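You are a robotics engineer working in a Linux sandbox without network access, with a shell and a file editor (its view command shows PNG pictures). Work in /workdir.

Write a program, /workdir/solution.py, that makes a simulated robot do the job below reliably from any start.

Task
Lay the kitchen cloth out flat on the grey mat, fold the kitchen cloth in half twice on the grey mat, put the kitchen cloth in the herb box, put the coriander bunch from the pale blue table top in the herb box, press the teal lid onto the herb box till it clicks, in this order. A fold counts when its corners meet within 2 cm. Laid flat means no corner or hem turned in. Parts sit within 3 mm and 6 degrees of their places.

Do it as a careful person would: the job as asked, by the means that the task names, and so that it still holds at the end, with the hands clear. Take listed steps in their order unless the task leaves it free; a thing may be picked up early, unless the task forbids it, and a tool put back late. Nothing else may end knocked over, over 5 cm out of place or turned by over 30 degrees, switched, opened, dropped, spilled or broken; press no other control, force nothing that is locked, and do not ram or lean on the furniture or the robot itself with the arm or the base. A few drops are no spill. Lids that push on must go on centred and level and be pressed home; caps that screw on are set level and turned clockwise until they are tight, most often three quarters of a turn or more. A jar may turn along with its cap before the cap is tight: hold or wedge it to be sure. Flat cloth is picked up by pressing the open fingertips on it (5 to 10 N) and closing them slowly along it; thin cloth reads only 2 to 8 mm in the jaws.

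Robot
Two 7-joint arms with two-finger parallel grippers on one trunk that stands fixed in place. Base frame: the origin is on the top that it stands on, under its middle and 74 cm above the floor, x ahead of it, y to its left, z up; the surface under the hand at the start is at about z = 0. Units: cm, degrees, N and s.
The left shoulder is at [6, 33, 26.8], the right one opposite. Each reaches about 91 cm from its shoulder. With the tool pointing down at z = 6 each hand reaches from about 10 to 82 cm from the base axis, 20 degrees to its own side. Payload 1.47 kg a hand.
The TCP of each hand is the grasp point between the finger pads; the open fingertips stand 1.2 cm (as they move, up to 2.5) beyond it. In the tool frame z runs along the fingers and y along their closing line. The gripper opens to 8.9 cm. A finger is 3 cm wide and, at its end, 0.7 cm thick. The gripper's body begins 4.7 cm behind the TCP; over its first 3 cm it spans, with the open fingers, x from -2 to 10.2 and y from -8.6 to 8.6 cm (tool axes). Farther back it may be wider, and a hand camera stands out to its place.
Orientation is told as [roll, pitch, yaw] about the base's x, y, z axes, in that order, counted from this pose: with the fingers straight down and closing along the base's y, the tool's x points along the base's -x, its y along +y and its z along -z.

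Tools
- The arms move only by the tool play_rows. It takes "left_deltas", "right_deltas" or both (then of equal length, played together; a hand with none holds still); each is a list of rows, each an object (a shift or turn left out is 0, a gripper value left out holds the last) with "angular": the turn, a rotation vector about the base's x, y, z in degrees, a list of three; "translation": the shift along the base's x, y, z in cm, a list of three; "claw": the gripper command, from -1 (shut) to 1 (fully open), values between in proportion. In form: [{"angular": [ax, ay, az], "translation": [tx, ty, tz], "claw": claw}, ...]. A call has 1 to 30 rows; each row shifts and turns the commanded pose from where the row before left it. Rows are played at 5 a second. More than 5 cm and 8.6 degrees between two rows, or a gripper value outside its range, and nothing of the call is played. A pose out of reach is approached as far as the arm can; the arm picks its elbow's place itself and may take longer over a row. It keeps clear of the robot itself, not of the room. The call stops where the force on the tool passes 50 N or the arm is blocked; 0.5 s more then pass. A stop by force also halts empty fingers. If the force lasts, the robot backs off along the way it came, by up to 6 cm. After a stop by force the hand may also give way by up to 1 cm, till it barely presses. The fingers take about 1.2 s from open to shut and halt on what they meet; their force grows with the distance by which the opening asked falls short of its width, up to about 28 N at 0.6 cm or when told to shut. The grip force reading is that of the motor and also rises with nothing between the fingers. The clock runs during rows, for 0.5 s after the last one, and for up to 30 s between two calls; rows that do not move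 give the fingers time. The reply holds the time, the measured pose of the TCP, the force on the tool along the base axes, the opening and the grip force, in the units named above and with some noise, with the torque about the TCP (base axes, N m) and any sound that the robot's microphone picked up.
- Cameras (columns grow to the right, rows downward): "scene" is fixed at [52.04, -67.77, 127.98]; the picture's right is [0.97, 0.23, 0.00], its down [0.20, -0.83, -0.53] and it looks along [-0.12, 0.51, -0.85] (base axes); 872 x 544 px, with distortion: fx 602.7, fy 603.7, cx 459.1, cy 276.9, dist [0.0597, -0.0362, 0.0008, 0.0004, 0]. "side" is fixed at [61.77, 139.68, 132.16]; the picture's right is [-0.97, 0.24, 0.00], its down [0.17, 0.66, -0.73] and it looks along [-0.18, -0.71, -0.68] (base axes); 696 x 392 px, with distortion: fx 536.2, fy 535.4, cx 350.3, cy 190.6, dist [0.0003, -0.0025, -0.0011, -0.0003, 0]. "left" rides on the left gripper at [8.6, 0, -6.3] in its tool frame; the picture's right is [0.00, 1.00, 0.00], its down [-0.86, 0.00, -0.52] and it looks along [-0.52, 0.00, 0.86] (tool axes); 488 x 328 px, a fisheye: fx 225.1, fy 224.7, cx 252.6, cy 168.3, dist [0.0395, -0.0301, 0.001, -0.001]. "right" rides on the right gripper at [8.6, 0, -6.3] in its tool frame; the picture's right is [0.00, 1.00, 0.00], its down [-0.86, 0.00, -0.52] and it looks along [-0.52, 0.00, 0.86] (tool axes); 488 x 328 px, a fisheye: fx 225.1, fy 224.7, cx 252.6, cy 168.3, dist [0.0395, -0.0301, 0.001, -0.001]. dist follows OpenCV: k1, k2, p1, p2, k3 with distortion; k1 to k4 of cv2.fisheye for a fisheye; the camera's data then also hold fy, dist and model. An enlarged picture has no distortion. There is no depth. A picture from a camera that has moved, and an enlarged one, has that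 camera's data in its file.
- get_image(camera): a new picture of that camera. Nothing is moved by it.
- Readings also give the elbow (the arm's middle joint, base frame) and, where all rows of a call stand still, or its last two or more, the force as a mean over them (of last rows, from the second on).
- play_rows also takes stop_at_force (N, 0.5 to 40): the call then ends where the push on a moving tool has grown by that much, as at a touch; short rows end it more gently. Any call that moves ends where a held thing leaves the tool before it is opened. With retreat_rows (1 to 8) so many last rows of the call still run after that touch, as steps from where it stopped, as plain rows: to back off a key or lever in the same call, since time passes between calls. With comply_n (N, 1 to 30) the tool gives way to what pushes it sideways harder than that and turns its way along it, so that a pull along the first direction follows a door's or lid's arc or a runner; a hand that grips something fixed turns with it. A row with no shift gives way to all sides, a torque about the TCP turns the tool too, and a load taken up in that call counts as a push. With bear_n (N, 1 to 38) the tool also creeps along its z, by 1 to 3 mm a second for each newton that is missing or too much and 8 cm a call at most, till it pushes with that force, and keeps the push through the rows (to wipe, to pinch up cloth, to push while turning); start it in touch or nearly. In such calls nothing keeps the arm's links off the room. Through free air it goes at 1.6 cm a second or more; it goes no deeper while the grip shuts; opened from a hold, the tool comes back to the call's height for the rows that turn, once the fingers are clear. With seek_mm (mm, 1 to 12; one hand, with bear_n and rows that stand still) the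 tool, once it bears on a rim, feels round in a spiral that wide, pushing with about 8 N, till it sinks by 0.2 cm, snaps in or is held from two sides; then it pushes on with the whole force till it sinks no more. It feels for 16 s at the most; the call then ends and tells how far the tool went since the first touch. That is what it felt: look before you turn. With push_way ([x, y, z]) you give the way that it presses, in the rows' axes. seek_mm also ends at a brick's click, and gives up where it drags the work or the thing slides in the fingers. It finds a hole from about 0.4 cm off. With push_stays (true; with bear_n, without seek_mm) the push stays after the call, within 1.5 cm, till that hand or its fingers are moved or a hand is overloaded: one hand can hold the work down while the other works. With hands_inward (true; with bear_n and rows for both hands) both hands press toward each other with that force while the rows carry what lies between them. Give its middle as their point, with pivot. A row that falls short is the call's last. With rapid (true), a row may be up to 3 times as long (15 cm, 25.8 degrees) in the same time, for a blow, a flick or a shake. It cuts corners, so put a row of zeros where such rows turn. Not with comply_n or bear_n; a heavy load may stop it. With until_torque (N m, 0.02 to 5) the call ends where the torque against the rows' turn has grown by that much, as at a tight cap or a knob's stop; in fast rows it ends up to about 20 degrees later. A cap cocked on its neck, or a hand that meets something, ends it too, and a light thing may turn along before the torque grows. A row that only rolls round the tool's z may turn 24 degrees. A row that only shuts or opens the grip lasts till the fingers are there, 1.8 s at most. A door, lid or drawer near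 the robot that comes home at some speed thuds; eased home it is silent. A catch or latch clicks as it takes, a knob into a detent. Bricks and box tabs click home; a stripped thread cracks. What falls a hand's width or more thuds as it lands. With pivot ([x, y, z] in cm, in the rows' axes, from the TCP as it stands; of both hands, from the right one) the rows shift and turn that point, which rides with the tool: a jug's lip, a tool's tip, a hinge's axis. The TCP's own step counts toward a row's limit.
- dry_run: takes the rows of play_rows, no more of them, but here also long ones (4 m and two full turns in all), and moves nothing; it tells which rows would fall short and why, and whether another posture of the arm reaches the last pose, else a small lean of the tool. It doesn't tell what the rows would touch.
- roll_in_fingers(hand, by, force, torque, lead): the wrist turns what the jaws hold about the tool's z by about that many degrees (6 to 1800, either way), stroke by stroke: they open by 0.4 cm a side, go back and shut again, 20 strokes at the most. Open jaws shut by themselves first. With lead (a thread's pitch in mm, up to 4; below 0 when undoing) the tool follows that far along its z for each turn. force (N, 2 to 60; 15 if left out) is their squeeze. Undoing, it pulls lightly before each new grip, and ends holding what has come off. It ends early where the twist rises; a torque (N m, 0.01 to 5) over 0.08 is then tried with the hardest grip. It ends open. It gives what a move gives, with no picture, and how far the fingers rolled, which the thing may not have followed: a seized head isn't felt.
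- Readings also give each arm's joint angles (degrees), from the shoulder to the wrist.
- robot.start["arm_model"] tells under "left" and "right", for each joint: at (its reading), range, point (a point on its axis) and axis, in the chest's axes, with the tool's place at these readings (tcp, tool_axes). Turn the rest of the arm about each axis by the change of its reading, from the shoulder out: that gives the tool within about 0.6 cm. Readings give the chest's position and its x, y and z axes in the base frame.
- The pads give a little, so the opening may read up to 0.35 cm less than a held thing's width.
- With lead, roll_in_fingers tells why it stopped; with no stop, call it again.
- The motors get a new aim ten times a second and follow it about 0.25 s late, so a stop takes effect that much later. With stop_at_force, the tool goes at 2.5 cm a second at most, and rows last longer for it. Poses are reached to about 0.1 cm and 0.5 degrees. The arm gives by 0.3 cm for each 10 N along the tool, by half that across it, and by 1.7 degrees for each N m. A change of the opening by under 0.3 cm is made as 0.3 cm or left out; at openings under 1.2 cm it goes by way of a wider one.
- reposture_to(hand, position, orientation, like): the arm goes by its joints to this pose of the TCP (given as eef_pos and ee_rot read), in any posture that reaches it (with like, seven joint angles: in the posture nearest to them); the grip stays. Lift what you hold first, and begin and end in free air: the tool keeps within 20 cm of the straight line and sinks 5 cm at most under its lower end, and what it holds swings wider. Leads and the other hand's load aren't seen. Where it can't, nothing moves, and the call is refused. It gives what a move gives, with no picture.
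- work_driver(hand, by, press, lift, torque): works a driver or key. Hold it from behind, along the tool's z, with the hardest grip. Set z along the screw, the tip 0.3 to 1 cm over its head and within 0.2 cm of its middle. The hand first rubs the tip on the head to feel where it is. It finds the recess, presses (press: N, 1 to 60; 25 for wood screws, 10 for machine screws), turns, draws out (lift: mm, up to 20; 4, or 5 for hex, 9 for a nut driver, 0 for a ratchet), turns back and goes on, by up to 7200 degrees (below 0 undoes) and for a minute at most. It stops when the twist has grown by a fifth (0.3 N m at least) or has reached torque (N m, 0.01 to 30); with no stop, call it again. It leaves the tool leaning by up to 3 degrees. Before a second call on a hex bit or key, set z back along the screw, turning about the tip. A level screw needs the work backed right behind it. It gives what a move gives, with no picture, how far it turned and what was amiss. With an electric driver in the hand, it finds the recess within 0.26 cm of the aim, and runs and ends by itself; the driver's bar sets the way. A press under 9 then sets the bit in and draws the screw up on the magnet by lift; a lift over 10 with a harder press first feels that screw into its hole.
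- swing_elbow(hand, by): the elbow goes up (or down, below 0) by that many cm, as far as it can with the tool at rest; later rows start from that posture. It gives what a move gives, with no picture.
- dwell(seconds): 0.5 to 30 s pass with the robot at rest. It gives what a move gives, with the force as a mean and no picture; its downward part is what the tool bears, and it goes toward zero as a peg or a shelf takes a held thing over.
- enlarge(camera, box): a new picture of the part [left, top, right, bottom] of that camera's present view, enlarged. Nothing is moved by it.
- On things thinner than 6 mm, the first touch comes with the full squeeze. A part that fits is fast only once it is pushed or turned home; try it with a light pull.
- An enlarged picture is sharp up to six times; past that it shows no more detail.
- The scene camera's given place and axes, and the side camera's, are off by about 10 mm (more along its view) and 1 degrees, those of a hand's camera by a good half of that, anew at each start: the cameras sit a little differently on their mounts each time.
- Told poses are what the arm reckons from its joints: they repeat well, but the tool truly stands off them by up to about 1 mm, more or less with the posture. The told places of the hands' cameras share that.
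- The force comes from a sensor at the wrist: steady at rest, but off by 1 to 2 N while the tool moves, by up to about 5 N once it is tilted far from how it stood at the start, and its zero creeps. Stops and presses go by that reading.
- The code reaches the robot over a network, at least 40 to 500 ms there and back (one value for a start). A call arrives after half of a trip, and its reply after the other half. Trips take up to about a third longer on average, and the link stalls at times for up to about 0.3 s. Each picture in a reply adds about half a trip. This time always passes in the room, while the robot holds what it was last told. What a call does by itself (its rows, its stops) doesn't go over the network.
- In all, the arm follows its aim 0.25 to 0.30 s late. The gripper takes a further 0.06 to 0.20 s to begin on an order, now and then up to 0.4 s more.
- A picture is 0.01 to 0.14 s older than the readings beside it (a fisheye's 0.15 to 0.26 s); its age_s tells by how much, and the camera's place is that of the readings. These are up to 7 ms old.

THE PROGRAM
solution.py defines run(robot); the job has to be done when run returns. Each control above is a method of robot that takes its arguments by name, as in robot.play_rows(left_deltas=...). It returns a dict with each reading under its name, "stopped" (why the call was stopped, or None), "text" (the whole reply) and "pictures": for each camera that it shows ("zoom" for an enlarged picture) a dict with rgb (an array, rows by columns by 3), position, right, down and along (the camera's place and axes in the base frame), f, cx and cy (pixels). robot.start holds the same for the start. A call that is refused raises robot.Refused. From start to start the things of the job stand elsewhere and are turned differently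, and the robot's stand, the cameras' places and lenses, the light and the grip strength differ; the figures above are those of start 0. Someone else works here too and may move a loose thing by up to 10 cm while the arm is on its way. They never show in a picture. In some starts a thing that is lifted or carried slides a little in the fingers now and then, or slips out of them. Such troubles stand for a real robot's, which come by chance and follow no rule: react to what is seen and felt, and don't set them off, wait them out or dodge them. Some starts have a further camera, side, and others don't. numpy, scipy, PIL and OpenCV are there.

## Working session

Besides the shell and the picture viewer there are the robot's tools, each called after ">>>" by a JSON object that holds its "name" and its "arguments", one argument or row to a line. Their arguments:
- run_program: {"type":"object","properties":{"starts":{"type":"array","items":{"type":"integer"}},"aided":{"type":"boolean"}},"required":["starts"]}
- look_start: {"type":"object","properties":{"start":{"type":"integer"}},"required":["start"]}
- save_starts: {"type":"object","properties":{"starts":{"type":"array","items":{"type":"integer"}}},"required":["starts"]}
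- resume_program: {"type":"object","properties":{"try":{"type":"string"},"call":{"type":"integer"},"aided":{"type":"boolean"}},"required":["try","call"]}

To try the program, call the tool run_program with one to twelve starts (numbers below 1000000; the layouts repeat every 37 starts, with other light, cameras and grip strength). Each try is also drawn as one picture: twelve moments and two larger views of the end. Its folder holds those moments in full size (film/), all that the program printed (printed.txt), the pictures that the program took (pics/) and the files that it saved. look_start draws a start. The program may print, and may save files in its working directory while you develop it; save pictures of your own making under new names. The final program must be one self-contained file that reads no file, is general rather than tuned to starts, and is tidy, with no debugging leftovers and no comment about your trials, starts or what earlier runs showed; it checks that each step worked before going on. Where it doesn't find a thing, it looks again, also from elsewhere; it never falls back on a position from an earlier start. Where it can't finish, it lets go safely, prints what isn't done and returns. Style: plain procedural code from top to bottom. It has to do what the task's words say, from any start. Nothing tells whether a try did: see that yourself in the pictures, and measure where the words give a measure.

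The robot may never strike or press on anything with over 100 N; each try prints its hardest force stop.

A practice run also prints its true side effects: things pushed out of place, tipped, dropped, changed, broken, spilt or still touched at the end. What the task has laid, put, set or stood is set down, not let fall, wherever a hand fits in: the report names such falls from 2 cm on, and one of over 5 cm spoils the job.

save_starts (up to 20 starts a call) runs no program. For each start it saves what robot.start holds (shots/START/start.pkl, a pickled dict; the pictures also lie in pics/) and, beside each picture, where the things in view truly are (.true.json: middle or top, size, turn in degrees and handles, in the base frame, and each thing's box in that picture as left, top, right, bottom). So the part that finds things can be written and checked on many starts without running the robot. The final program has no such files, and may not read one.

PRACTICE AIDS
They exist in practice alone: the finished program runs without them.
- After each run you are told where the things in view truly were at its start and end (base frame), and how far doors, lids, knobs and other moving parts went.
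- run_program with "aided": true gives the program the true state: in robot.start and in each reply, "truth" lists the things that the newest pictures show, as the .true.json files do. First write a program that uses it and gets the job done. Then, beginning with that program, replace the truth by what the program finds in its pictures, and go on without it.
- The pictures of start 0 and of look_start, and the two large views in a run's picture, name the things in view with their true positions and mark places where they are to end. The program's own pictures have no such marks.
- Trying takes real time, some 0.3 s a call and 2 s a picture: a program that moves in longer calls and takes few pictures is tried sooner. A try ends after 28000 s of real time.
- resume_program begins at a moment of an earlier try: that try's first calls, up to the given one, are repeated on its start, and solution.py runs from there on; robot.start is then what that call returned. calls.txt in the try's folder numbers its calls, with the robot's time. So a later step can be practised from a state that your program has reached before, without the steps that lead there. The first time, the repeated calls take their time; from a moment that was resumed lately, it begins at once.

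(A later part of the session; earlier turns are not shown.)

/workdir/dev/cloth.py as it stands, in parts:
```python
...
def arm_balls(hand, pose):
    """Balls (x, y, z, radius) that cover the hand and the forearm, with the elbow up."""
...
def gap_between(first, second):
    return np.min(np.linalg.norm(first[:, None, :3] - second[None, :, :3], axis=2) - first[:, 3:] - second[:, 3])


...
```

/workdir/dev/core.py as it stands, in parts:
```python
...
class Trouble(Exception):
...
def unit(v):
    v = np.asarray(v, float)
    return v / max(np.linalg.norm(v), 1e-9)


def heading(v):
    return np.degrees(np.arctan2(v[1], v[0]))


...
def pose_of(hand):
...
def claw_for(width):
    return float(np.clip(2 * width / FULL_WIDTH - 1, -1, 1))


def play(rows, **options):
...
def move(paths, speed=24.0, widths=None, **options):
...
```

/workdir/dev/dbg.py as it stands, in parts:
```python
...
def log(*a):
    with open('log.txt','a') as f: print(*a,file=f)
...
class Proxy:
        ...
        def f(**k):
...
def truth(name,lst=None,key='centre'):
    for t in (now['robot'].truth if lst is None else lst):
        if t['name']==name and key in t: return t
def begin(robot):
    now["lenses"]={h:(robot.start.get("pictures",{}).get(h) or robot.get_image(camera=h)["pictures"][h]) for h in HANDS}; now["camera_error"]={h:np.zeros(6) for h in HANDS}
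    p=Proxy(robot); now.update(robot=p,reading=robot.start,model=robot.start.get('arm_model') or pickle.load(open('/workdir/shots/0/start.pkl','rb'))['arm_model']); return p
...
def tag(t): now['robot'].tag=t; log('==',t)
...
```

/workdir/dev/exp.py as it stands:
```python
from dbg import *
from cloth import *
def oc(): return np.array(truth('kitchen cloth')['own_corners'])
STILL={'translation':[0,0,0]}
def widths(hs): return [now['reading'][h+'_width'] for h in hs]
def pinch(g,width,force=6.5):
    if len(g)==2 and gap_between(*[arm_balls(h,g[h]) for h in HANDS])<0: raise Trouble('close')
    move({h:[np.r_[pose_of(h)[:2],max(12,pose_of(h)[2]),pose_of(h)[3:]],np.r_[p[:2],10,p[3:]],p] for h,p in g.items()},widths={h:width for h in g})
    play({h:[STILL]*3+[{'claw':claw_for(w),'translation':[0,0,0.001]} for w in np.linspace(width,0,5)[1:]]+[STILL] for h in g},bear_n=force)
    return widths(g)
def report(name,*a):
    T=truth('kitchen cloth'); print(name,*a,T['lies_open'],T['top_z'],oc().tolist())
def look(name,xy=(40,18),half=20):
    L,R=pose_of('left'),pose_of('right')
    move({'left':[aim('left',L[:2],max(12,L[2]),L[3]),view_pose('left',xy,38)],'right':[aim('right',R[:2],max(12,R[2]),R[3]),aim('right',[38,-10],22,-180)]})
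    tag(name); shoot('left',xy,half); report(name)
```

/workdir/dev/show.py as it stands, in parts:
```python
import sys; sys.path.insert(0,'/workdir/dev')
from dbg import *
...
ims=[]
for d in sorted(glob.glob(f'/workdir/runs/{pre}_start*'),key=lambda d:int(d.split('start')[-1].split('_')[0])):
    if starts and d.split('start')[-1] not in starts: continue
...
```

View /tmp/m.png

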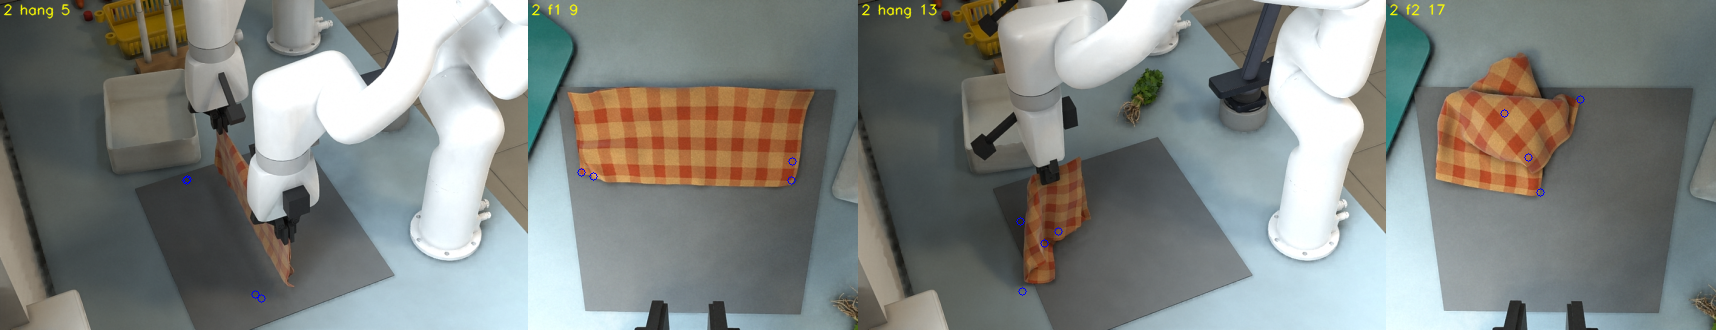

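```bash
cd /workdir; cat >> dev/exp.py <<'EOF'
def variant():
    import fcntl
    with open('/tmp/variant.txt','a+') as f:
        fcntl.flock(f,fcntl.LOCK_EX); f.seek(0); n=len(f.read()); f.write('x')
    return n
def gaps():
    c=oc(); return [round(float(np.linalg.norm(c[i]-c[j])),1) for i,j in((0,1),(3,2),(0,3),(1,2))]
EOF
rm -f /tmp/variant.txt
cat > solution.py <<'EOF'
import sys; sys.path.insert(0,'/workdir/dev')
from exp import *
def run(robot):
    robot=begin(robot); v=variant()
    now['reading']=robot.dwell(seconds=0.5)
    c=oc(); s=-1
    a={'left':c[2,:2],'right':c[1,:2]}; b={'left':np.array([27,35.]),'right':np.array([26.8,3.])}; sy={'left':-1,'right':1}
    off={0:(1.8,1.8),1:(1.0,1.7),2:(1.7,1.4)}[v]; width={0:3.2,1:3.6,2:3.2}[v]
    yaw={h:{0:heading([s,sy[h]]),1:90,2:0}[v] for h in HANDS}
    g={h:aim(h,a[h]+[s*off[0],sy[h]*off[1]],3.1,yaw[h],period=180) for h in HANDS}
    if v==0: g['left'][3]=-135; g['right'][3]=-225
    print(v,pinch(g,width))
    paths={}
    for h in HANDS:
        p=pose_of(h); e=b[h]+[{0:1.6,1:0,2:0}[v],0]; e[1]+=p[1]-a[h][1]
        turn={0:90*sy[h],1:0,2:0}[v]
        paths[h]=[aim(h,p[:2]+(e-p[:2])*f,3.1+z,p[3]+turn*np.clip((f-.15)/.6,0,1)) for f,z in((.1,3),(.45,9.5),(.6,9.5),(.9,4),(1,.5))]
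    move(paths,speed=12); report('laid',widths(HANDS))
    play({h:[{'claw':claw_for(3)}] for h in HANDS})
    look('f1'); print(gaps())
    c=oc(); x=c[1,0]+6; x=33; y0=35; y1=3
    if v==0: g={'left':aim('left',[x,y0-1.0],3.3,-180)}; w=4; turn=0; end=y1
    if v==1: g={'left':aim('left',[x,y0-2.2],3.3,-180)}; w=4; turn=0; end=y1
    if v==2: g={'left':aim('left',[x,y0-1.5],3.3,-90)}; w=3.5; turn=0; end=y1
    print(pinch(g,w,8))
    p=pose_of('left'); e=np.array([x,end])
    move({'left':[aim('left',p[:2]+(e-p[:2])*f,3.2+z,p[3]) for f,z in((.1,4),(.45,12),(.6,12),(.9,5),(1,.8))],'right':[aim('right',[38,-25],25,-180)]*5},speed=12); report('laid',widths(g))
    play({h:[{'claw':claw_for(3)}] for h in g})
    look('f2'); print(gaps())
EOF
```

```text
(no output)
```

>>> {"name": "resume_program", "arguments": {
  "try": "010_start2",
  "call": 56,
  "aided": true
}}

```text
start 2: the program ran to its end; ended at 190 s after 15 calls; force stops 0; side effects: none; picture: runs/014_start2/film.png
truly, at the start (base frame, cm): kitchen cloth middle [22.8, 50.1, 2.0], its own corners [[19.9, 41.9, 0.1], [29.1, 44.3, 0.1], [22.7, 57.7, 2.6], [11.8, 46.4, 0.1]], 27% lying open; grey mat top [36.4, 18.0, 0.3], turned -90.0 degrees; herb box top [40.3, -17.1, 0.4], turned -103.0 degrees; coriander bunch middle [16.9, -13.6, 1.7], turned 44.0 degrees; herb box middle [40.3, -17.1, 3.5], turned -103.0 degrees; herb box lid middle [54.2, 47.3, 1.8], turned 146.0 degrees
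truly, at the end (base frame, cm): kitchen cloth middle [33.8, 11.0, 1.6], its own corners [[30.1, 2.9, 0.4], [46.2, 19.8, 1.2], [32.9, -1.0, 0.4], [36.6, 12.6, 2.9]], 28% lying open; grey mat top [36.4, 18.0, 0.3], turned -90.0 degrees; herb box top [45.8, -15.7, 0.4], turned -103.0 degrees; coriander bunch middle [16.9, -13.6, 1.7], turned 44.0 degrees; herb box middle [45.8, -15.7, 3.5], turned -103.0 degrees; herb box lid middle [54.2, 47.3, 1.8], turned 146.0 degrees; rack post middle [40.4, -35.0, 10.1], turned -90.0 degrees; rack post middle [34.4, -35.0, 10.1], turned -90.0 degrees; rack post middle [28.4, -35.0, 10.1], turned -90.0 degrees; rack post middle [22.4, -35.0, 10.1], turned -90.0 degrees; post holder middle [31.4, -35.0, 1.8], turned -90.0 degrees; yellow basket middle [33.4, -49.5, 3.1], turned 0.0 degrees
0 [0.19, 0.0]
laid [0.19, 0.0] 0.54 2.6 [[30.1, 2.7, 0.4], [48.4, 18.7, 0.6], [30.0, 31.7, 1.8], [26.8, 34.1, 0.4]]
f1 0.53 2.9 [[30.2, 2.6, 0.4], [48.1, 18.9, 0.6], [30.7, 31.7, 2.9], [26.8, 34.1, 0.4]]
[24.2, 5.2, 31.7, 21.7]
[0.61]
laid [0.24] 0.26 4.7 [[30.1, 2.9, 0.4], [46.1, 19.7, 1.3], [32.9, -1.0, 0.4], [37.4, 11.3, 3.7]]
f2 0.28 4.2 [[30.1, 2.9, 0.4], [46.2, 19.8, 1.2], [32.9, -1.0, 0.4], [36.6, 12.6, 2.9]]
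[23.4, 14.3, 11.9, 24.7]
```

>>> {"name": "resume_program", "arguments": {
  "try": "010_start2",
  "call": 56,
  "aided": true
}}

```text
start 2: the program ran to its end; ended at 194 s after 15 calls; force stops 0; side effects: none; picture: runs/015_start2/film.png
truly, at the start (base frame, cm): kitchen cloth middle [22.8, 50.1, 2.0], its own corners [[19.9, 41.9, 0.1], [29.1, 44.3, 0.1], [22.7, 57.7, 2.6], [11.8, 46.4, 0.1]], 27% lying open; grey mat top [36.4, 18.0, 0.3], turned -90.0 degrees; herb box top [40.3, -17.1, 0.4], turned -103.0 degrees; coriander bunch middle [16.9, -13.6, 1.7], turned 44.0 degrees; herb box middle [40.3, -17.1, 3.5], turned -103.0 degrees; herb box lid middle [54.2, 47.3, 1.8], turned 146.0 degrees
truly, at the end (base frame, cm): kitchen cloth middle [31.9, 8.8, 0.9], its own corners [[28.8, 3.9, 0.4], [24.3, 3.9, 0.7], [24.4, -1.3, 0.4], [28.4, 1.5, 2.3]], 32% lying open; grey mat top [36.4, 18.0, 0.3], turned -90.0 degrees; herb box top [45.8, -15.7, 0.4], turned -103.0 degrees; coriander bunch middle [16.9, -13.6, 1.7], turned 44.0 degrees; herb box middle [45.8, -15.7, 3.5], turned -103.0 degrees; herb box lid middle [54.2, 47.3, 1.8], turned 146.0 degrees; rack post middle [40.4, -35.0, 10.1], turned -90.0 degrees; rack post middle [34.4, -35.0, 10.1], turned -90.0 degrees; rack post middle [28.4, -35.0, 10.1], turned -90.0 degrees; rack post middle [22.4, -35.0, 10.1], turned -90.0 degrees; post holder middle [31.4, -35.0, 1.8], turned -90.0 degrees; yellow basket middle [33.4, -49.5, 3.1], turned 0.0 degrees
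1 [0.24, 0.29]
laid [0.24, 0.29] 0.47 2.4 [[28.3, 2.7, 0.4], [26.8, 3.9, 1.4], [26.7, 34.9, 0.8], [28.6, 34.1, 0.4]]
f1 0.56 2.1 [[28.9, 2.7, 0.4], [25.5, 3.1, 1.6], [24.7, 34.5, 2.1], [28.8, 34.1, 0.4]]
[3.6, 4.5, 31.4, 31.4]
[0.4]
laid [0.4] 0.26 4.4 [[28.8, 3.9, 0.4], [24.7, 4.3, 1.3], [28.6, 4.7, 4.3], [28.7, 4.3, 1.4]]
f2 0.32 3.4 [[28.8, 3.9, 0.4], [24.3, 3.9, 0.7], [24.4, -1.3, 0.4], [28.4, 1.5, 2.3]]
[4.5, 5.2, 3.1, 5.2]
```

>>> {"name": "resume_program", "arguments": {
  "try": "010_start2",
  "call": 56,
  "aided": true
}}

```text
start 2: the program ran to its end; ended at 206 s after 15 calls; force stops 0; side effects: none; picture: runs/016_start2/film.png
truly, at the start (base frame, cm): kitchen cloth middle [22.8, 50.1, 2.0], its own corners [[19.9, 41.9, 0.1], [29.1, 44.3, 0.1], [22.7, 57.7, 2.6], [11.8, 46.4, 0.1]], 27% lying open; grey mat top [36.4, 18.0, 0.3], turned -90.0 degrees; herb box top [40.3, -17.1, 0.4], turned -103.0 degrees; coriander bunch middle [16.9, -13.6, 1.7], turned 44.0 degrees; herb box middle [40.3, -17.1, 3.5], turned -103.0 degrees; herb box lid middle [54.2, 47.3, 1.8], turned 146.0 degrees
truly, at the end (base frame, cm): kitchen cloth middle [30.2, 6.5, 1.5], its own corners [[28.0, 3.9, 0.4], [27.2, 2.7, 1.6], [32.9, 6.0, 3.6], [32.0, 7.4, 1.9]], 17% lying open; grey mat top [36.4, 18.0, 0.3], turned -90.0 degrees; herb box top [45.8, -15.7, 0.4], turned -103.0 degrees; coriander bunch middle [16.9, -13.6, 1.7], turned 44.0 degrees; herb box middle [45.8, -15.7, 3.5], turned -103.0 degrees; herb box lid middle [54.2, 47.3, 1.8], turned 146.0 degrees; rack post middle [40.4, -35.0, 10.1], turned -90.0 degrees; rack post middle [34.4, -35.0, 10.1], turned -90.0 degrees; rack post middle [28.4, -35.0, 10.1], turned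 -90.0 degrees; rack post middle [22.4, -35.0, 10.1], turned -90.0 degrees; post holder middle [31.4, -35.0, 1.8], turned -90.0 degrees; yellow basket middle [33.4, -49.5, 3.1], turned 0.0 degrees
2 [0.24, 0.88]
laid [0.24, 0.61] 0.4 2.4 [[28.1, 4.2, 0.4], [28.1, 4.5, 2.4], [28.6, 33.6, 0.6], [26.6, 34.3, 0.4]]
f1 0.42 2.7 [[28.1, 4.6, 0.4], [28.3, 4.7, 2.7], [28.4, 34.2, 1.0], [26.5, 33.6, 0.5]]
[2.3, 2.1, 29.0, 29.5]
[0.64]
laid [0.24] 0.16 4.9 [[28.0, 4.2, 0.4], [27.3, 3.0, 1.6], [33.7, 6.5, 3.5], [31.9, 7.5, 1.7]]
f2 0.17 4.7 [[28.0, 3.9, 0.4], [27.2, 2.7, 1.6], [32.9, 6.0, 3.6], [32.0, 7.4, 1.9]]
[1.9, 2.4, 5.5, 6.9]
```

```bash
cd /workdir; python dev/show.py '01[456]' all 6 300
```

```text
(no output)
```

View /tmp/m.png

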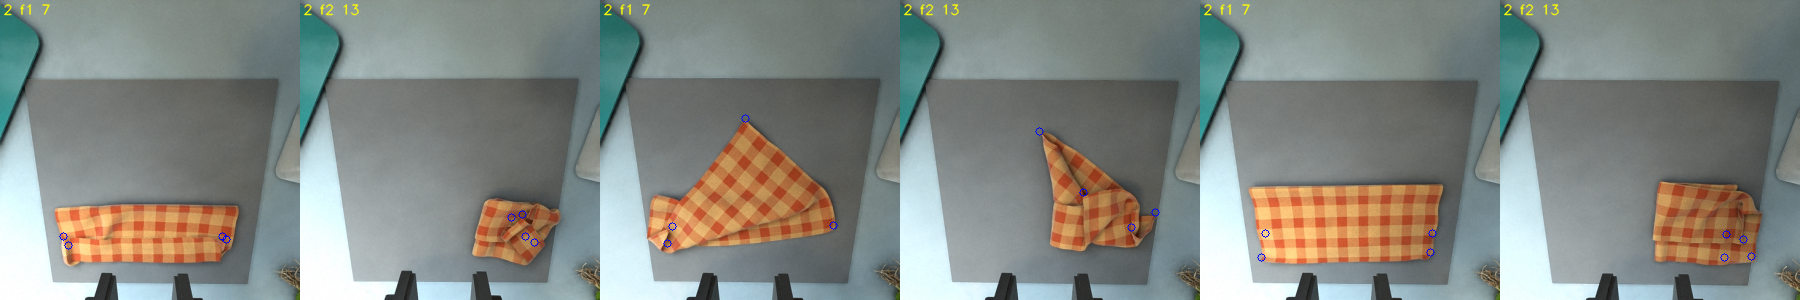

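```bash
cd /workdir; rm -f /tmp/variant.txt
cat >> dev/exp.py <<'EOF'
def scoop(edge,inw,deep,width,force=6.5,z=3.1,yaws=None):
    g={h:aim(h,edge[h]+(deep-width/2)*inw[h],z,heading(inw[h])+90,period=180) for h in edge}
    if yaws: g={h:aim(h,g[h][:2],z,yaws[h],period=360) for h in g}
    if len(g)==2 and gap_between(*[arm_balls(h,g[h]) for h in HANDS])<0: raise Trouble('close')
    move({h:[np.r_[pose_of(h)[:2],max(12,pose_of(h)[2]),pose_of(h)[3:]],np.r_[p[:2],10,p[3:]],p] for h,p in g.items()},widths={h:width for h in g})
    rows={h:[STILL]*3+[{'claw':claw_for(w),'translation':[*(inw[h]*width/8),0]} for w in np.linspace(width,0,5)[1:]]+[STILL] for h in g}
    play(rows,bear_n=force)
    w=widths(g); log('scoop',w,oc().tolist())
    if min(w)<0.12: print('missed',w); raise Trouble('missed')
    return w
def side(name):
    tag(name); now['robot'].enlarge(camera='scene',box=[290,130,610,370])
EOF
cat > solution.py <<'EOF'
import sys; sys.path.insert(0,'/workdir/dev')
from exp import *
A=np.array
def run(robot):
    robot=begin(robot); v=variant()
    now['reading']=robot.dwell(seconds=0.5)
    deep=[2.8,2.0][v]; width=deep+1.0
    c=oc(); X=A([1.,0])
    print(scoop({'left':c[3,:2]+[0,-1.6],'right':c[0,:2]+[0,1.6]},{h:X for h in HANDS},deep,width,yaws={'left':-270,'right':-90}))
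    g={h:pose_of(h) for h in HANDS}
    def go(P,**k): return move({h:[aim(h,[x,g[h][1]],z,g[h][3]) for x,z in P] for h in HANDS},**k)
    go([(31,10),(28,24),(24,29)]); report('hang',widths(HANDS))
    go([(32,22),(44,8),(47,4.2),(50,3.4)],speed=15); report('laid',widths(HANDS))
    play({h:[{'claw':claw_for(3)}] for h in HANDS})
    look('flat')
    c=oc()
    print(scoop({'left':c[2,:2]+[0,-1.6],'right':c[1,:2]+[0,1.6]},{h:X for h in HANDS},deep,width,yaws={'left':-270,'right':-90}))
    paths={}
    for h,k in zip(HANDS,(3,0)):
        p=pose_of(h); e=A([c[k,0]-deep+0.3,p[1]])
        paths[h]=[aim(h,p[:2]+(e-p[:2])*f,3.1+z,p[3]) for f,z in((.05,3),(.42,8.5),(.58,8.5),(.9,3.5),(1,.6))]
    move(paths,speed=12); report('laid',widths(HANDS))
    play({h:[{'claw':claw_for(3)}] for h in HANDS})
    look('f1'); print(gaps()); side('f1')
    c=oc(); x=(c[:,0].mean()-6); y0=c[2:,1].mean(); y1=c[:2,1].mean()
    print(scoop({'left':A([x,y0])},{'left':A([0,-1.])},deep+.5,width+.7,8,3.3))
    p=pose_of('left'); e=A([x,y1+deep])
    move({'left':[aim('left',p[:2]+(e-p[:2])*f,3.2+z,p[3]) for f,z in((.05,3),(.42,11.5),(.58,11.5),(.9,5),(1,1))],'right':[aim('right',[38,-25],25,-180)]*5},speed=12); report('laid',widths(['left']))
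    play({'left':[{'claw':claw_for(3)}]})
    look('f2',(45,10),14); print(gaps()); side('f2')
EOF
```

```text
(no output)
```

>>> {"name": "resume_program", "arguments": {
  "try": "006_start2",
  "call": 30,
  "aided": true
}}

```text
start 2: the program ran to its end; ended at 144 s after 23 calls; force stops 0; side effects: none; picture: runs/017_start2/film.png
truly, at the start (base frame, cm): kitchen cloth middle [22.8, 50.1, 2.0], its own corners [[19.9, 41.9, 0.1], [29.1, 44.3, 0.1], [22.7, 57.7, 2.6], [11.8, 46.4, 0.1]], 27% lying open; grey mat top [36.4, 18.0, 0.3], turned -90.0 degrees; herb box top [40.3, -17.1, 0.4], turned -103.0 degrees; coriander bunch middle [16.9, -13.6, 1.7], turned 44.0 degrees; herb box middle [40.3, -17.1, 3.5], turned -103.0 degrees; herb box lid middle [54.2, 47.3, 1.8], turned 146.0 degrees
truly, at the end (base frame, cm): kitchen cloth middle [45.5, 10.5, 1.5], its own corners [[46.8, 3.2, 1.7], [43.6, 5.0, 0.8], [44.3, 7.1, 5.9], [51.5, 9.5, 2.9]], 19% lying open; grey mat top [36.4, 18.0, 0.3], turned -90.0 degrees; herb box top [40.3, -17.1, 0.4], turned -103.0 degrees; coriander bunch middle [16.9, -13.6, 1.7], turned 44.0 degrees; herb box middle [40.3, -17.1, 3.5], turned -103.0 degrees; herb box lid middle [54.2, 47.3, 1.8], turned 146.0 degrees; rack post middle [40.4, -35.0, 10.1], turned -90.0 degrees; rack post middle [34.4, -35.0, 10.1], turned -90.0 degrees; rack post middle [28.4, -35.0, 10.1], turned -90.0 degrees; rack post middle [22.4, -35.0, 10.1], turned -90.0 degrees; post holder middle [31.4, -35.0, 1.8], turned -90.0 degrees; yellow basket middle [33.4, -49.5, 3.1], turned 0.0 degrees
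[0.29, 0.24]
hang [0.19, 0.24] 0.18 28.7 [[22.8, 2.8, 24.3], [22.4, 4.4, 3.1], [23.5, 34.7, 4.0], [23.7, 32.9, 28.7]]
laid [0.19, 0.24] 0.84 3.5 [[48.3, 4.5, 1.8], [27.6, 4.3, 0.7], [29.8, 36.3, 1.0], [50.0, 32.7, 3.5]]
flat 0.84 2.6 [[46.8, 3.8, 1.3], [27.6, 4.3, 0.7], [29.8, 36.3, 1.0], [51.8, 30.5, 2.3]]
[0.29, 0.29]
laid [0.24, 0.24] 0.39 2.5 [[46.5, 3.4, 1.4], [44.3, 5.5, 0.9], [49.3, 36.1, 1.5], [52.4, 29.7, 1.7]]
f1 0.39 3.2 [[46.6, 3.0, 1.4], [43.7, 5.4, 0.8], [48.1, 35.6, 3.2], [52.4, 29.6, 0.6]]
[3.8, 7.8, 27.2, 30.6]
[0.48]
laid [0.45] 0.19 6.2 [[46.8, 3.1, 1.7], [43.6, 5.0, 0.8], [44.6, 8.0, 6.2], [51.5, 9.6, 2.7]]
f2 0.19 5.9 [[46.8, 3.2, 1.7], [43.6, 5.0, 0.8], [44.3, 7.1, 5.9], [51.5, 9.5, 2.9]]
[3.8, 8.2, 8.0, 5.6]
```

>>> {"name": "resume_program", "arguments": {
  "try": "006_start2",
  "call": 30,
  "aided": true
}}

```text
start 2: the program crashed; ended at 103 s after 4 calls; force stops 0; side effects: hb cloth is still touched; picture: runs/018_start2/film.png
truly, at the start (base frame, cm): kitchen cloth middle [22.8, 50.1, 2.0], its own corners [[19.9, 41.9, 0.1], [29.1, 44.3, 0.1], [22.7, 57.7, 2.6], [11.8, 46.4, 0.1]], 27% lying open; grey mat top [36.4, 18.0, 0.3], turned -90.0 degrees; herb box top [40.3, -17.1, 0.4], turned -103.0 degrees; coriander bunch middle [16.9, -13.6, 1.7], turned 44.0 degrees; herb box middle [40.3, -17.1, 3.5], turned -103.0 degrees; herb box lid middle [54.2, 47.3, 1.8], turned 146.0 degrees
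truly, at the end (base frame, cm): kitchen cloth middle [40.2, 18.8, 0.6], its own corners [[29.2, 2.9, 0.4], [43.5, 5.7, 0.6], [44.3, 32.3, 2.4], [30.3, 33.6, 2.0]], 79% lying open; grey mat top [36.4, 18.0, 0.3], turned -90.0 degrees; herb box top [40.3, -17.1, 0.4], turned -103.0 degrees; coriander bunch middle [16.9, -13.6, 1.7], turned 44.0 degrees; herb box middle [40.3, -17.1, 3.5], turned -103.0 degrees; herb box lid middle [54.2, 47.3, 1.8], turned 146.0 degrees; post holder middle [31.4, -35.0, 1.8], turned -90.0 degrees; rack post middle [28.4, -35.0, 10.1], turned -90.0 degrees; rack post middle [34.4, -35.0, 10.1], turned -90.0 degrees; rack post middle [22.4, -35.0, 10.1], turned -90.0 degrees; rack post middle [40.4, -35.0, 10.1], turned -90.0 degrees
missed [0.19, 0.08]
Traceback (most recent call last):
  File "solution.py", line 9, in run
    print(scoop({'left':c[3,:2]+[0,-1.6],'right':c[0,:2]+[0,1.6]},{h:X for h in HANDS},deep,width,yaws={'left':-270,'right':-90}))
          ~~~~~^^^^^^^^^^^^^^^^^^^^^^^^^^^^^^^^^^^^^^^^^^^^^^^^^^^^^^^^^^^^^^^^^^^^^^^^^^^^^^^^^^^^^^^^^^^^^^^^^^^^^^^^^^^^^^^^^^
  File "/workdir/dev/exp.py", line 32, in scoop
    if min(w)<0.12: print('missed',w); raise Trouble('missed')
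                                       ^^^^^^^^^^^^^^^^^^^^^^^
core.Trouble: missed
```

```bash
cd /workdir; sed -i "s/key=lambda d:int(d.split('start')\[-1\].split('_')\[0\]))/key=lambda d:(int(d.split('start')[-1].split('_')[0]),d))/" dev/show.py; python dev/show.py '01[78]' all 5 300
```

```text
(no output)
```

View /tmp/m.png

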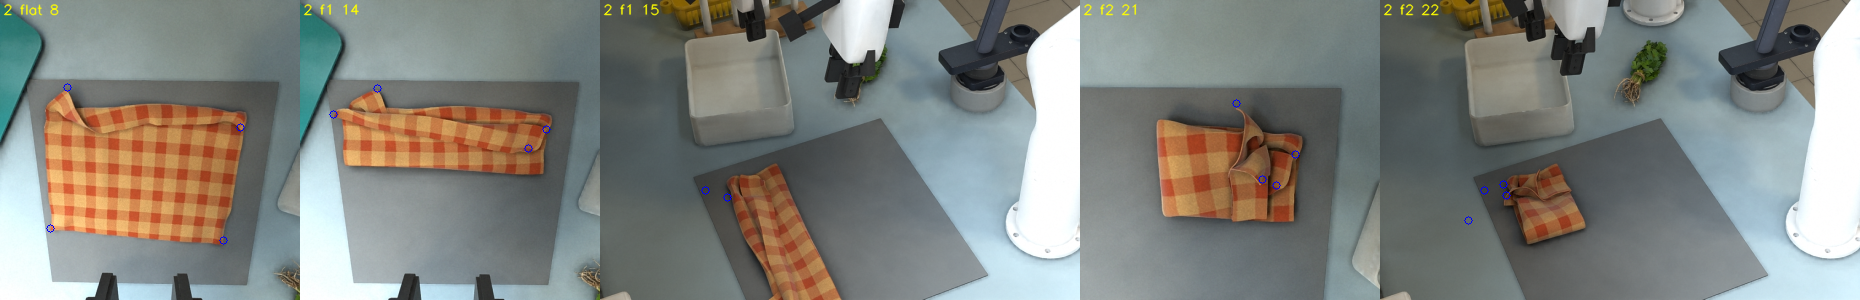

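```bash
cd /workdir; rm -f /tmp/variant.txt
cat >> dev/exp.py <<'EOF'
def close(name,hs=HANDS):
    tag(name)
    for h in hs: now['robot'].enlarge(camera=h,box=[192,170,312,290])
EOF
cat > solution.py <<'EOF'
import sys; sys.path.insert(0,'/workdir/dev')
from exp import *
A=np.array
def run(robot):
    robot=begin(robot); v=variant()
    now['reading']=robot.dwell(seconds=0.5)
    c=oc(); X=A([1.,0]); a={'left':c[3,:2],'right':c[0,:2]}; inw={'left':unit([1,-1]),'right':unit([1,1])}
    if v==0:
        g={'left':aim('left',a['left']+[1.0,-1.6],3.1,-270),'right':aim('right',a['right']+[1.3,1.6],3.1,-90)}; width=3.2; s=1
    if v==1:
        g={h:aim(h,a[h]+{'left':3.2,'right':4.0}[h]*inw[h],3.1,heading(inw[h])+90,period=180) for h in HANDS}; width=3.2; s=-1
    print(pinch(g,width))
    g={h:pose_of(h) for h in HANDS}
    def go(P,**k): return move({h:[aim(h,[x,g[h][1]],z,g[h][3]) for x,z in P] for h in HANDS},**k)
    x0=23 if s>0 else 57
    go([(31,10),((31+x0)/2,24),(x0,28)]); report('hang',widths(HANDS)); close('hang')
    go([(x0+8*s,23),(x0+20*s,8),(x0+24*s,4.2),(x0+26*s,4),(x0+26*s,3.2)],speed=15); report('laid',widths(HANDS)); close('laid')
    play({h:[{'claw':claw_for(3)}] for h in HANDS}); report('open'); close('open')
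    if s>0: go([(x0+26+5,3.0)],speed=6); report('wiped')
    look('flat')
EOF
```

```text
(no output)
```

>>> {"name": "resume_program", "arguments": {
  "try": "006_start2",
  "call": 30,
  "aided": true
}}

```text
start 2: the program ran to its end; ended at 123 s after 16 calls; force stops 0; side effects: none; picture: runs/019_start2/film.png
truly, at the start (base frame, cm): kitchen cloth middle [22.8, 50.1, 2.0], its own corners [[19.9, 41.9, 0.1], [29.1, 44.3, 0.1], [22.7, 57.7, 2.6], [11.8, 46.4, 0.1]], 27% lying open; grey mat top [36.4, 18.0, 0.3], turned -90.0 degrees; herb box top [40.3, -17.1, 0.4], turned -103.0 degrees; coriander bunch middle [16.9, -13.6, 1.7], turned 44.0 degrees; herb box middle [40.3, -17.1, 3.5], turned -103.0 degrees; herb box lid middle [54.2, 47.3, 1.8], turned 146.0 degrees
truly, at the end (base frame, cm): kitchen cloth middle [41.5, 11.2, 1.3], its own corners [[54.9, 3.9, 2.5], [37.8, 0.6, 1.4], [37.1, 22.7, 2.2], [29.8, 15.9, 0.5]], 41% lying open; grey mat top [36.4, 18.0, 0.3], turned -90.0 degrees; herb box top [40.3, -17.1, 0.4], turned -103.0 degrees; coriander bunch middle [16.9, -13.6, 1.7], turned 44.0 degrees; herb box middle [40.3, -17.1, 3.5], turned -103.0 degrees; herb box lid middle [54.2, 47.3, 1.8], turned 146.0 degrees; rack post middle [40.4, -35.0, 10.1], turned -90.0 degrees; rack post middle [34.4, -35.0, 10.1], turned -90.0 degrees; rack post middle [28.4, -35.0, 10.1], turned -90.0 degrees; rack post middle [22.4, -35.0, 10.1], turned -90.0 degrees; post holder middle [31.4, -35.0, 1.8], turned -90.0 degrees; yellow basket middle [33.4, -49.5, 3.1], turned 0.0 degrees
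[0.67, 0.19]
hang [0.0, 0.19] 0.56 15.4 [[27.0, 3.9, 14.3], [32.0, 5.0, 3.1], [39.9, 26.6, 2.8], [23.5, 26.4, 1.4]]
laid [0.0, 0.19] 0.39 4.1 [[47.2, 4.5, 1.2], [34.2, 1.3, 1.4], [37.0, 23.3, 2.1], [25.6, 15.5, 2.9]]
open 0.4 4.1 [[45.5, 4.6, 1.2], [33.9, 1.4, 1.5], [37.0, 23.3, 2.1], [25.0, 14.6, 2.3]]
wiped 0.38 4.0 [[50.4, 4.5, 0.7], [37.9, 0.5, 1.3], [37.1, 22.7, 2.2], [29.9, 15.9, 0.5]]
flat 0.41 3.9 [[54.9, 3.9, 2.5], [37.8, 0.6, 1.4], [37.1, 22.7, 2.2], [29.8, 15.9, 0.5]]
```

>>> {"name": "resume_program", "arguments": {
  "try": "006_start2",
  "call": 30,
  "aided": true
}}

```text
start 2: the program ran to its end; ended at 119 s after 15 calls; force stops 0; side effects: none; picture: runs/020_start2/film.png
truly, at the start (base frame, cm): kitchen cloth middle [22.8, 50.1, 2.0], its own corners [[19.9, 41.9, 0.1], [29.1, 44.3, 0.1], [22.7, 57.7, 2.6], [11.8, 46.4, 0.1]], 27% lying open; grey mat top [36.4, 18.0, 0.3], turned -90.0 degrees; herb box top [40.3, -17.1, 0.4], turned -103.0 degrees; coriander bunch middle [16.9, -13.6, 1.7], turned 44.0 degrees; herb box middle [40.3, -17.1, 3.5], turned -103.0 degrees; herb box lid middle [54.2, 47.3, 1.8], turned 146.0 degrees
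truly, at the end (base frame, cm): kitchen cloth middle [44.1, 29.5, 1.5], its own corners [[48.3, 24.3, 0.5], [49.4, 25.9, 0.7], [50.3, 33.4, 1.7], [28.1, 32.4, 0.8]], 34% lying open; grey mat top [36.4, 18.0, 0.3], turned -90.0 degrees; herb box top [40.3, -17.1, 0.4], turned -103.0 degrees; coriander bunch middle [16.9, -13.6, 1.7], turned 44.0 degrees; herb box middle [40.3, -17.1, 3.5], turned -103.0 degrees; herb box lid middle [54.2, 47.3, 1.8], turned 146.0 degrees; rack post middle [40.4, -35.0, 10.1], turned -90.0 degrees; rack post middle [34.4, -35.0, 10.1], turned -90.0 degrees; rack post middle [28.4, -35.0, 10.1], turned -90.0 degrees; rack post middle [22.4, -35.0, 10.1], turned -90.0 degrees; post holder middle [31.4, -35.0, 1.8], turned -90.0 degrees; yellow basket middle [33.4, -49.5, 3.1], turned 0.0 degrees
[0.19, 0.0]
hang [0.19, 0.0] 0.23 26.2 [[49.8, 24.1, 0.5], [51.4, 26.6, 1.1], [66.6, 33.6, 7.5], [54.9, 33.0, 24.1]]
laid [0.19, 0.0] 0.32 5.3 [[48.3, 24.3, 0.5], [49.2, 25.8, 0.7], [50.2, 33.3, 1.6], [28.8, 33.1, 0.8]]
open 0.34 4.8 [[48.3, 24.3, 0.5], [49.4, 25.9, 0.7], [50.3, 33.4, 1.7], [28.1, 32.4, 0.8]]
flat 0.34 4.8 [[48.3, 24.3, 0.5], [49.4, 25.9, 0.7], [50.3, 33.4, 1.7], [28.1, 32.4, 0.8]]
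```

```bash
cd /workdir; python dev/show.py '0[12][90]' hang,laid,open,flat 7 270; ls runs | tail -3; python - <<'EOF'
import cv2
im=cv2.imread('/tmp/m.png'); print(im.shape); cv2.imwrite('/tmp/m.png',im[-540:])
EOF
```

```text
018_start2
019_start2
020_start2
(540, 1890, 3)
```

View /tmp/m.png

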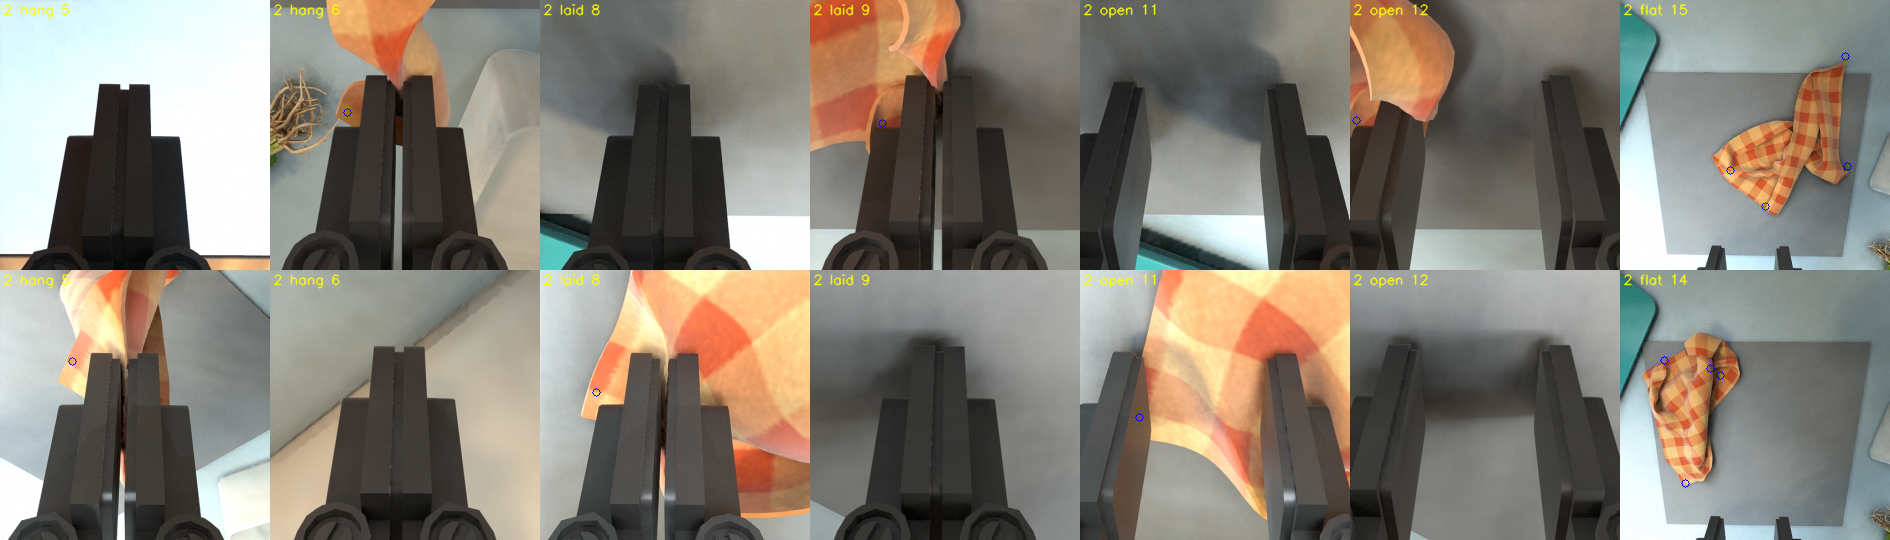

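```bash
cd /workdir; for r in 019 020; do sed -n 3,16p runs/${r}_start2/log.txt | cut -c1-150 | sed 's/ q\[.*//'; done; rm -f /tmp/variant.txt
cat > solution.py <<'EOF'
import sys; sys.path.insert(0,'/workdir/dev')
from exp import *
A=np.array
def one(h,xy,yaw,width,force,n,pre,z0=3.1):
    p=aim(h,xy,z0,yaw,period=180)
    move({h:[np.r_[pose_of(h)[:2],7,pose_of(h)[3:]],np.r_[p[:2],7,p[3:]],p]},widths={h:width})
    t=now['reading']['time_s']
    if pre: play({h:[STILL]*pre},bear_n=force)
    f0=now['reading'][h+'_wrist_force'][2]; z0=pose_of(h)[2]; t1=now['reading']['time_s']
    play({h:[STILL]*(0 if pre else 2)+[{'claw':claw_for(w),'translation':[0,0,0.001]} for w in np.linspace(width,0,n+1)[1:]]+[STILL]},bear_n=force)
    w0=widths([h])[0]; f1=now['reading'][h+'_wrist_force'][2]; z1=pose_of(h)[2]; t2=now['reading']['time_s']
    move({h:[np.r_[p[:2],5,p[3:]]]}); w1=widths([h])[0]; top=truth('kitchen cloth')['top_z']
    move({h:[p]}); play({h:[{'claw':claw_for(width)}]})
    print(width,force,n,pre,'F %.1f %.1f z %.2f %.2f t %.1f %.1f'%(f0,f1,z0,z1,t1-t,t2-t1),'w',w0,w1,top)
def run(robot):
    robot=begin(robot); v=variant()
    now['reading']=robot.dwell(seconds=0.5)
    move({'left':[aim('left',[36,50],30,-180)]})
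    spots=[(x,y) for y in (7,14,22,30) for x in (31,39.5,48)]
    tests=[(3,6.5,4,0),(3,6.5,4,3),(3,10,4,3),(3,6.5,9,3),(3,10,9,3),(3,4,9,3),(2,10,6,3),(2,6.5,6,3),(4,6.5,4,0),(3,15,4,3),(3,6.5,1,3),(2,15,6,3)]
    for s,t in zip(spots,tests): one('right',s,-90 if v==0 else -135,*t)
    look('end')
EOF
```

```text
2 play_rows w7 t100.4 
     l n14 [29.2, 32.7, 3.2] [2, 0, 90] F[0.2, 0.1, 0.3] w3.17
     r n14 [29.9, 4.4, 3.0] [0, 0, -90] F[-0.1, -0.7, -0.2] w3.23
     cloth [[28.6, 2.8, 0.4], [43.7, 5.7, 0.6], [44.0, 32.1, 2.3], [28.3, 34.4, 1.1]] 0.83 top2.3
3 play_rows w35 t108.5 bear_n=6.5
     l n8 [29.4, 32.7, 3.0] [1, 0, 90] F[1.1, -0.6, 6.3] w0.67
     r n8 [30.0, 4.6, 2.9] [0, 0, -90] F[-0.2, 0.0, 5.2] w0.19
     cloth [[29.7, 3.2, 0.3], [42.3, 6.1, 0.6], [43.4, 32.2, 2.4], [29.6, 32.9, 2.3]] 0.78 top2.4
4 play_rows w42 t110.1 
     l n6 [28.6, 32.7, 17.2] [0, 0, 90] F[0.3, 0.0, 0.2] w0.0
     r n6 [28.8, 4.4, 17.2] [0, 0, -90] F[-0.1, -0.5, -0.4] w0.19
     STOP stopped in row 4 (left hand): the held thing left the tool; the commanded pose is now the measured one
     stopped in row 4 (left hand): the held thing left the tool; the commanded pose is now the measured one
     cloth [[27.0, 3.9, 14.3], [32.0, 5.0, 3.1], [39.9, 26.6, 2.8], [23.5, 26.4, 1.4]] 0.56 top15.4
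2 play_rows w6 t100.6 
     l n18 [30.6, 32.2, 3.1] [0, 0, -135] F[0.2, 0.3, 0.0] w3.17
     r n18 [31.4, 5.7, 3.0] [0, 0, -45] F[-0.4, -0.6, -0.1] w3.23
     cloth [[28.6, 2.8, 0.4], [43.7, 5.7, 0.6], [44.0, 32.1, 2.3], [28.2, 34.4, 0.9]] 0.83 top2.3
3 play_rows w17 t104.4 bear_n=6.5
     l n8 [30.6, 32.2, 2.9] [0, 0, -135] F[0.3, -1.1, 5.0] w0.19
     r n8 [31.4, 5.8, 2.9] [0, 0, -45] F[-2.2, -2.9, 10.4] w0.0
     cloth [[30.2, 4.4, 0.4], [43.1, 6.3, 0.6], [43.3, 33.0, 2.4], [28.8, 33.0, 0.8]] 0.79 top2.4
4 play_rows w24 t107.0 
     l n9 [56.9, 32.2, 27.8] [0, 0, -135] F[0.1, -0.1, 0.2] w0.19
     r n9 [57.0, 5.6, 27.6] [3, 0, -45] F[0.0, -0.7, 0.0] w0.0
     cloth [[49.8, 24.1, 0.5], [51.4, 26.6, 1.1], [66.6, 33.6, 7.5], [54.9, 33.0, 24.1]] 0.23 top26.2
== hang
5 enlarge w26 left hang
```

>>> {"name": "resume_program", "arguments": {
  "try": "010_start2",
  "call": 56,
  "aided": true
}}

```text
start 2: the program ran to its end; ended at 301 s after 76 calls; force stops 2, the hardest at 50 N; side effects: none; picture: runs/021_start2/film.png
truly, at the start (base frame, cm): kitchen cloth middle [22.8, 50.1, 2.0], its own corners [[19.9, 41.9, 0.1], [29.1, 44.3, 0.1], [22.7, 57.7, 2.6], [11.8, 46.4, 0.1]], 27% lying open; grey mat top [36.4, 18.0, 0.3], turned -90.0 degrees; herb box top [40.3, -17.1, 0.4], turned -103.0 degrees; coriander bunch middle [16.9, -13.6, 1.7], turned 44.0 degrees; herb box middle [40.3, -17.1, 3.5], turned -103.0 degrees; herb box lid middle [54.2, 47.3, 1.8], turned 146.0 degrees
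truly, at the end (base frame, cm): kitchen cloth middle [40.4, 18.9, 0.7], its own corners [[27.3, 4.1, 0.4], [49.9, 2.5, 0.6], [52.3, 34.2, 0.4], [30.2, 34.5, 0.4]], 90% lying open; grey mat top [36.4, 18.0, 0.3], turned -90.0 degrees; herb box top [45.0, -16.2, 0.4], turned -100.0 degrees; coriander bunch middle [16.9, -13.6, 1.7], turned 44.0 degrees; herb box middle [45.0, -16.2, 3.5], turned -100.0 degrees; herb box lid middle [54.2, 47.3, 1.8], turned 146.0 degrees; rack post middle [40.4, -35.0, 10.1], turned -90.0 degrees; rack post middle [34.4, -35.0, 10.1], turned -90.0 degrees; rack post middle [28.4, -35.0, 10.1], turned -90.0 degrees; rack post middle [22.4, -35.0, 10.1], turned -90.0 degrees; post holder middle [31.4, -35.0, 1.8], turned -90.0 degrees; yellow basket middle [33.4, -49.5, 3.1], turned 0.0 degrees
3 6.5 4 0 F 2.7 5.1 z 9.51 9.47 t 0.0 7.8 w 0.29 0.0 1.7
3 6.5 4 3 F 8.3 6.3 z 2.95 2.88 t 1.2 7.7 w 0.0 0.0 1.7
3 10 4 3 F 10.8 9.8 z 2.92 2.92 t 1.3 3.0 w 0.16 0.13 3.4
3 6.5 9 3 F 8.0 6.4 z 2.93 2.90 t 1.3 7.6 w 0.0 0.0 1.8
3 10 9 3 F 11.0 9.9 z 2.92 2.92 t 1.3 3.0 w 0.16 0.16 4.6
3 4 9 3 F 4.0 3.9 z 2.95 2.92 t 1.3 3.8 w 0.0 0.0 3.7
2 10 6 3 F 11.9 10.6 z 2.96 2.86 t 1.2 3.3 w 0.0 0.0 3.9
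2 6.5 6 3 F 6.8 6.2 z 2.95 2.88 t 1.2 2.9 w 0.0 0.0 3.9
4 6.5 4 0 F -0.2 6.6 z 2.94 3.06 t 0.0 7.8 w 0.24 0.24 3.8
3 15 4 3 F 11.5 14.6 z 2.78 2.91 t 2.2 2.5 w 0.29 0.24 3.4
3 6.5 1 3 F 6.0 5.4 z 3.14 3.02 t 1.3 1.8 w 0.0 0.0 3.4
2 15 6 3 F 8.5 15.1 z 3.00 3.17 t 1.2 3.1 w 0.13 0.08 2.8
end 0.9 2.8 [[27.3, 4.1, 0.4], [49.9, 2.5, 0.6], [52.3, 34.2, 0.4], [30.2, 34.5, 0.4]]
```

```bash
cd /workdir; python dev/show.py 021 all 1 400
```

```text
(no output)
```

View /tmp/m.png

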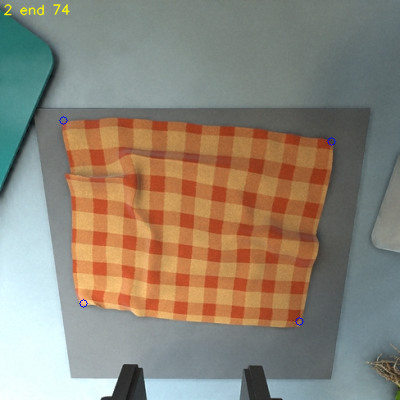

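```bash
cd /workdir; rm -f /tmp/variant.txt; tail -2 runs/021_start2/calls.txt
cat >> dev/exp.py <<'EOF'
def goto(g,width=None,z=12):
    move({h:[np.r_[pose_of(h)[:2],max(z,pose_of(h)[2]),pose_of(h)[3:]],np.r_[p[:2],z,p[3:]],p] for h,p in g.items()},widths=None if width is None else {h:width for h in g})
def hold(h,xy,yaw=-180,force=10):
    goto({h:aim(h,xy,3.3,yaw)},0); play({h:[STILL]*3},bear_n=force,push_stays=True)
def wipe(h,a,b,force,z=3.2):
    a,b=np.array(a,float),np.array(b,float)
    goto({h:aim(h,a,z,heading(b-a)+90,period=180)},0); n=int(np.linalg.norm(b-a)/1.2)+1
    play({h:[STILL]*3+[{'translation':[*((b-a)/n),0]}]*n},bear_n=force)
EOF
cat > solution.py <<'EOF'
import sys; sys.path.insert(0,'/workdir/dev')
from exp import *
A=np.array
def run(robot):
    robot=begin(robot); v=variant()
    now['reading']=robot.dwell(seconds=0.5); report('t0')
    now['reading']=robot.dwell(seconds=20); report('t20')
    hold('left',[40,24],-180)
    wipe('right',[38,10],[25,1],3); report('w0')
    wipe('right',[42,10],[53,0],3); report('w1')
    look('a')
    hold('right',[40,10],-180)
    wipe('left',[38,25],[26,37],3); report('w3')
    wipe('left',[42,25],[54,37],3); report('w2')
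    look('b')
EOF
```

```text
131 300.4 s play_rows
132 300.6 s enlarge
```

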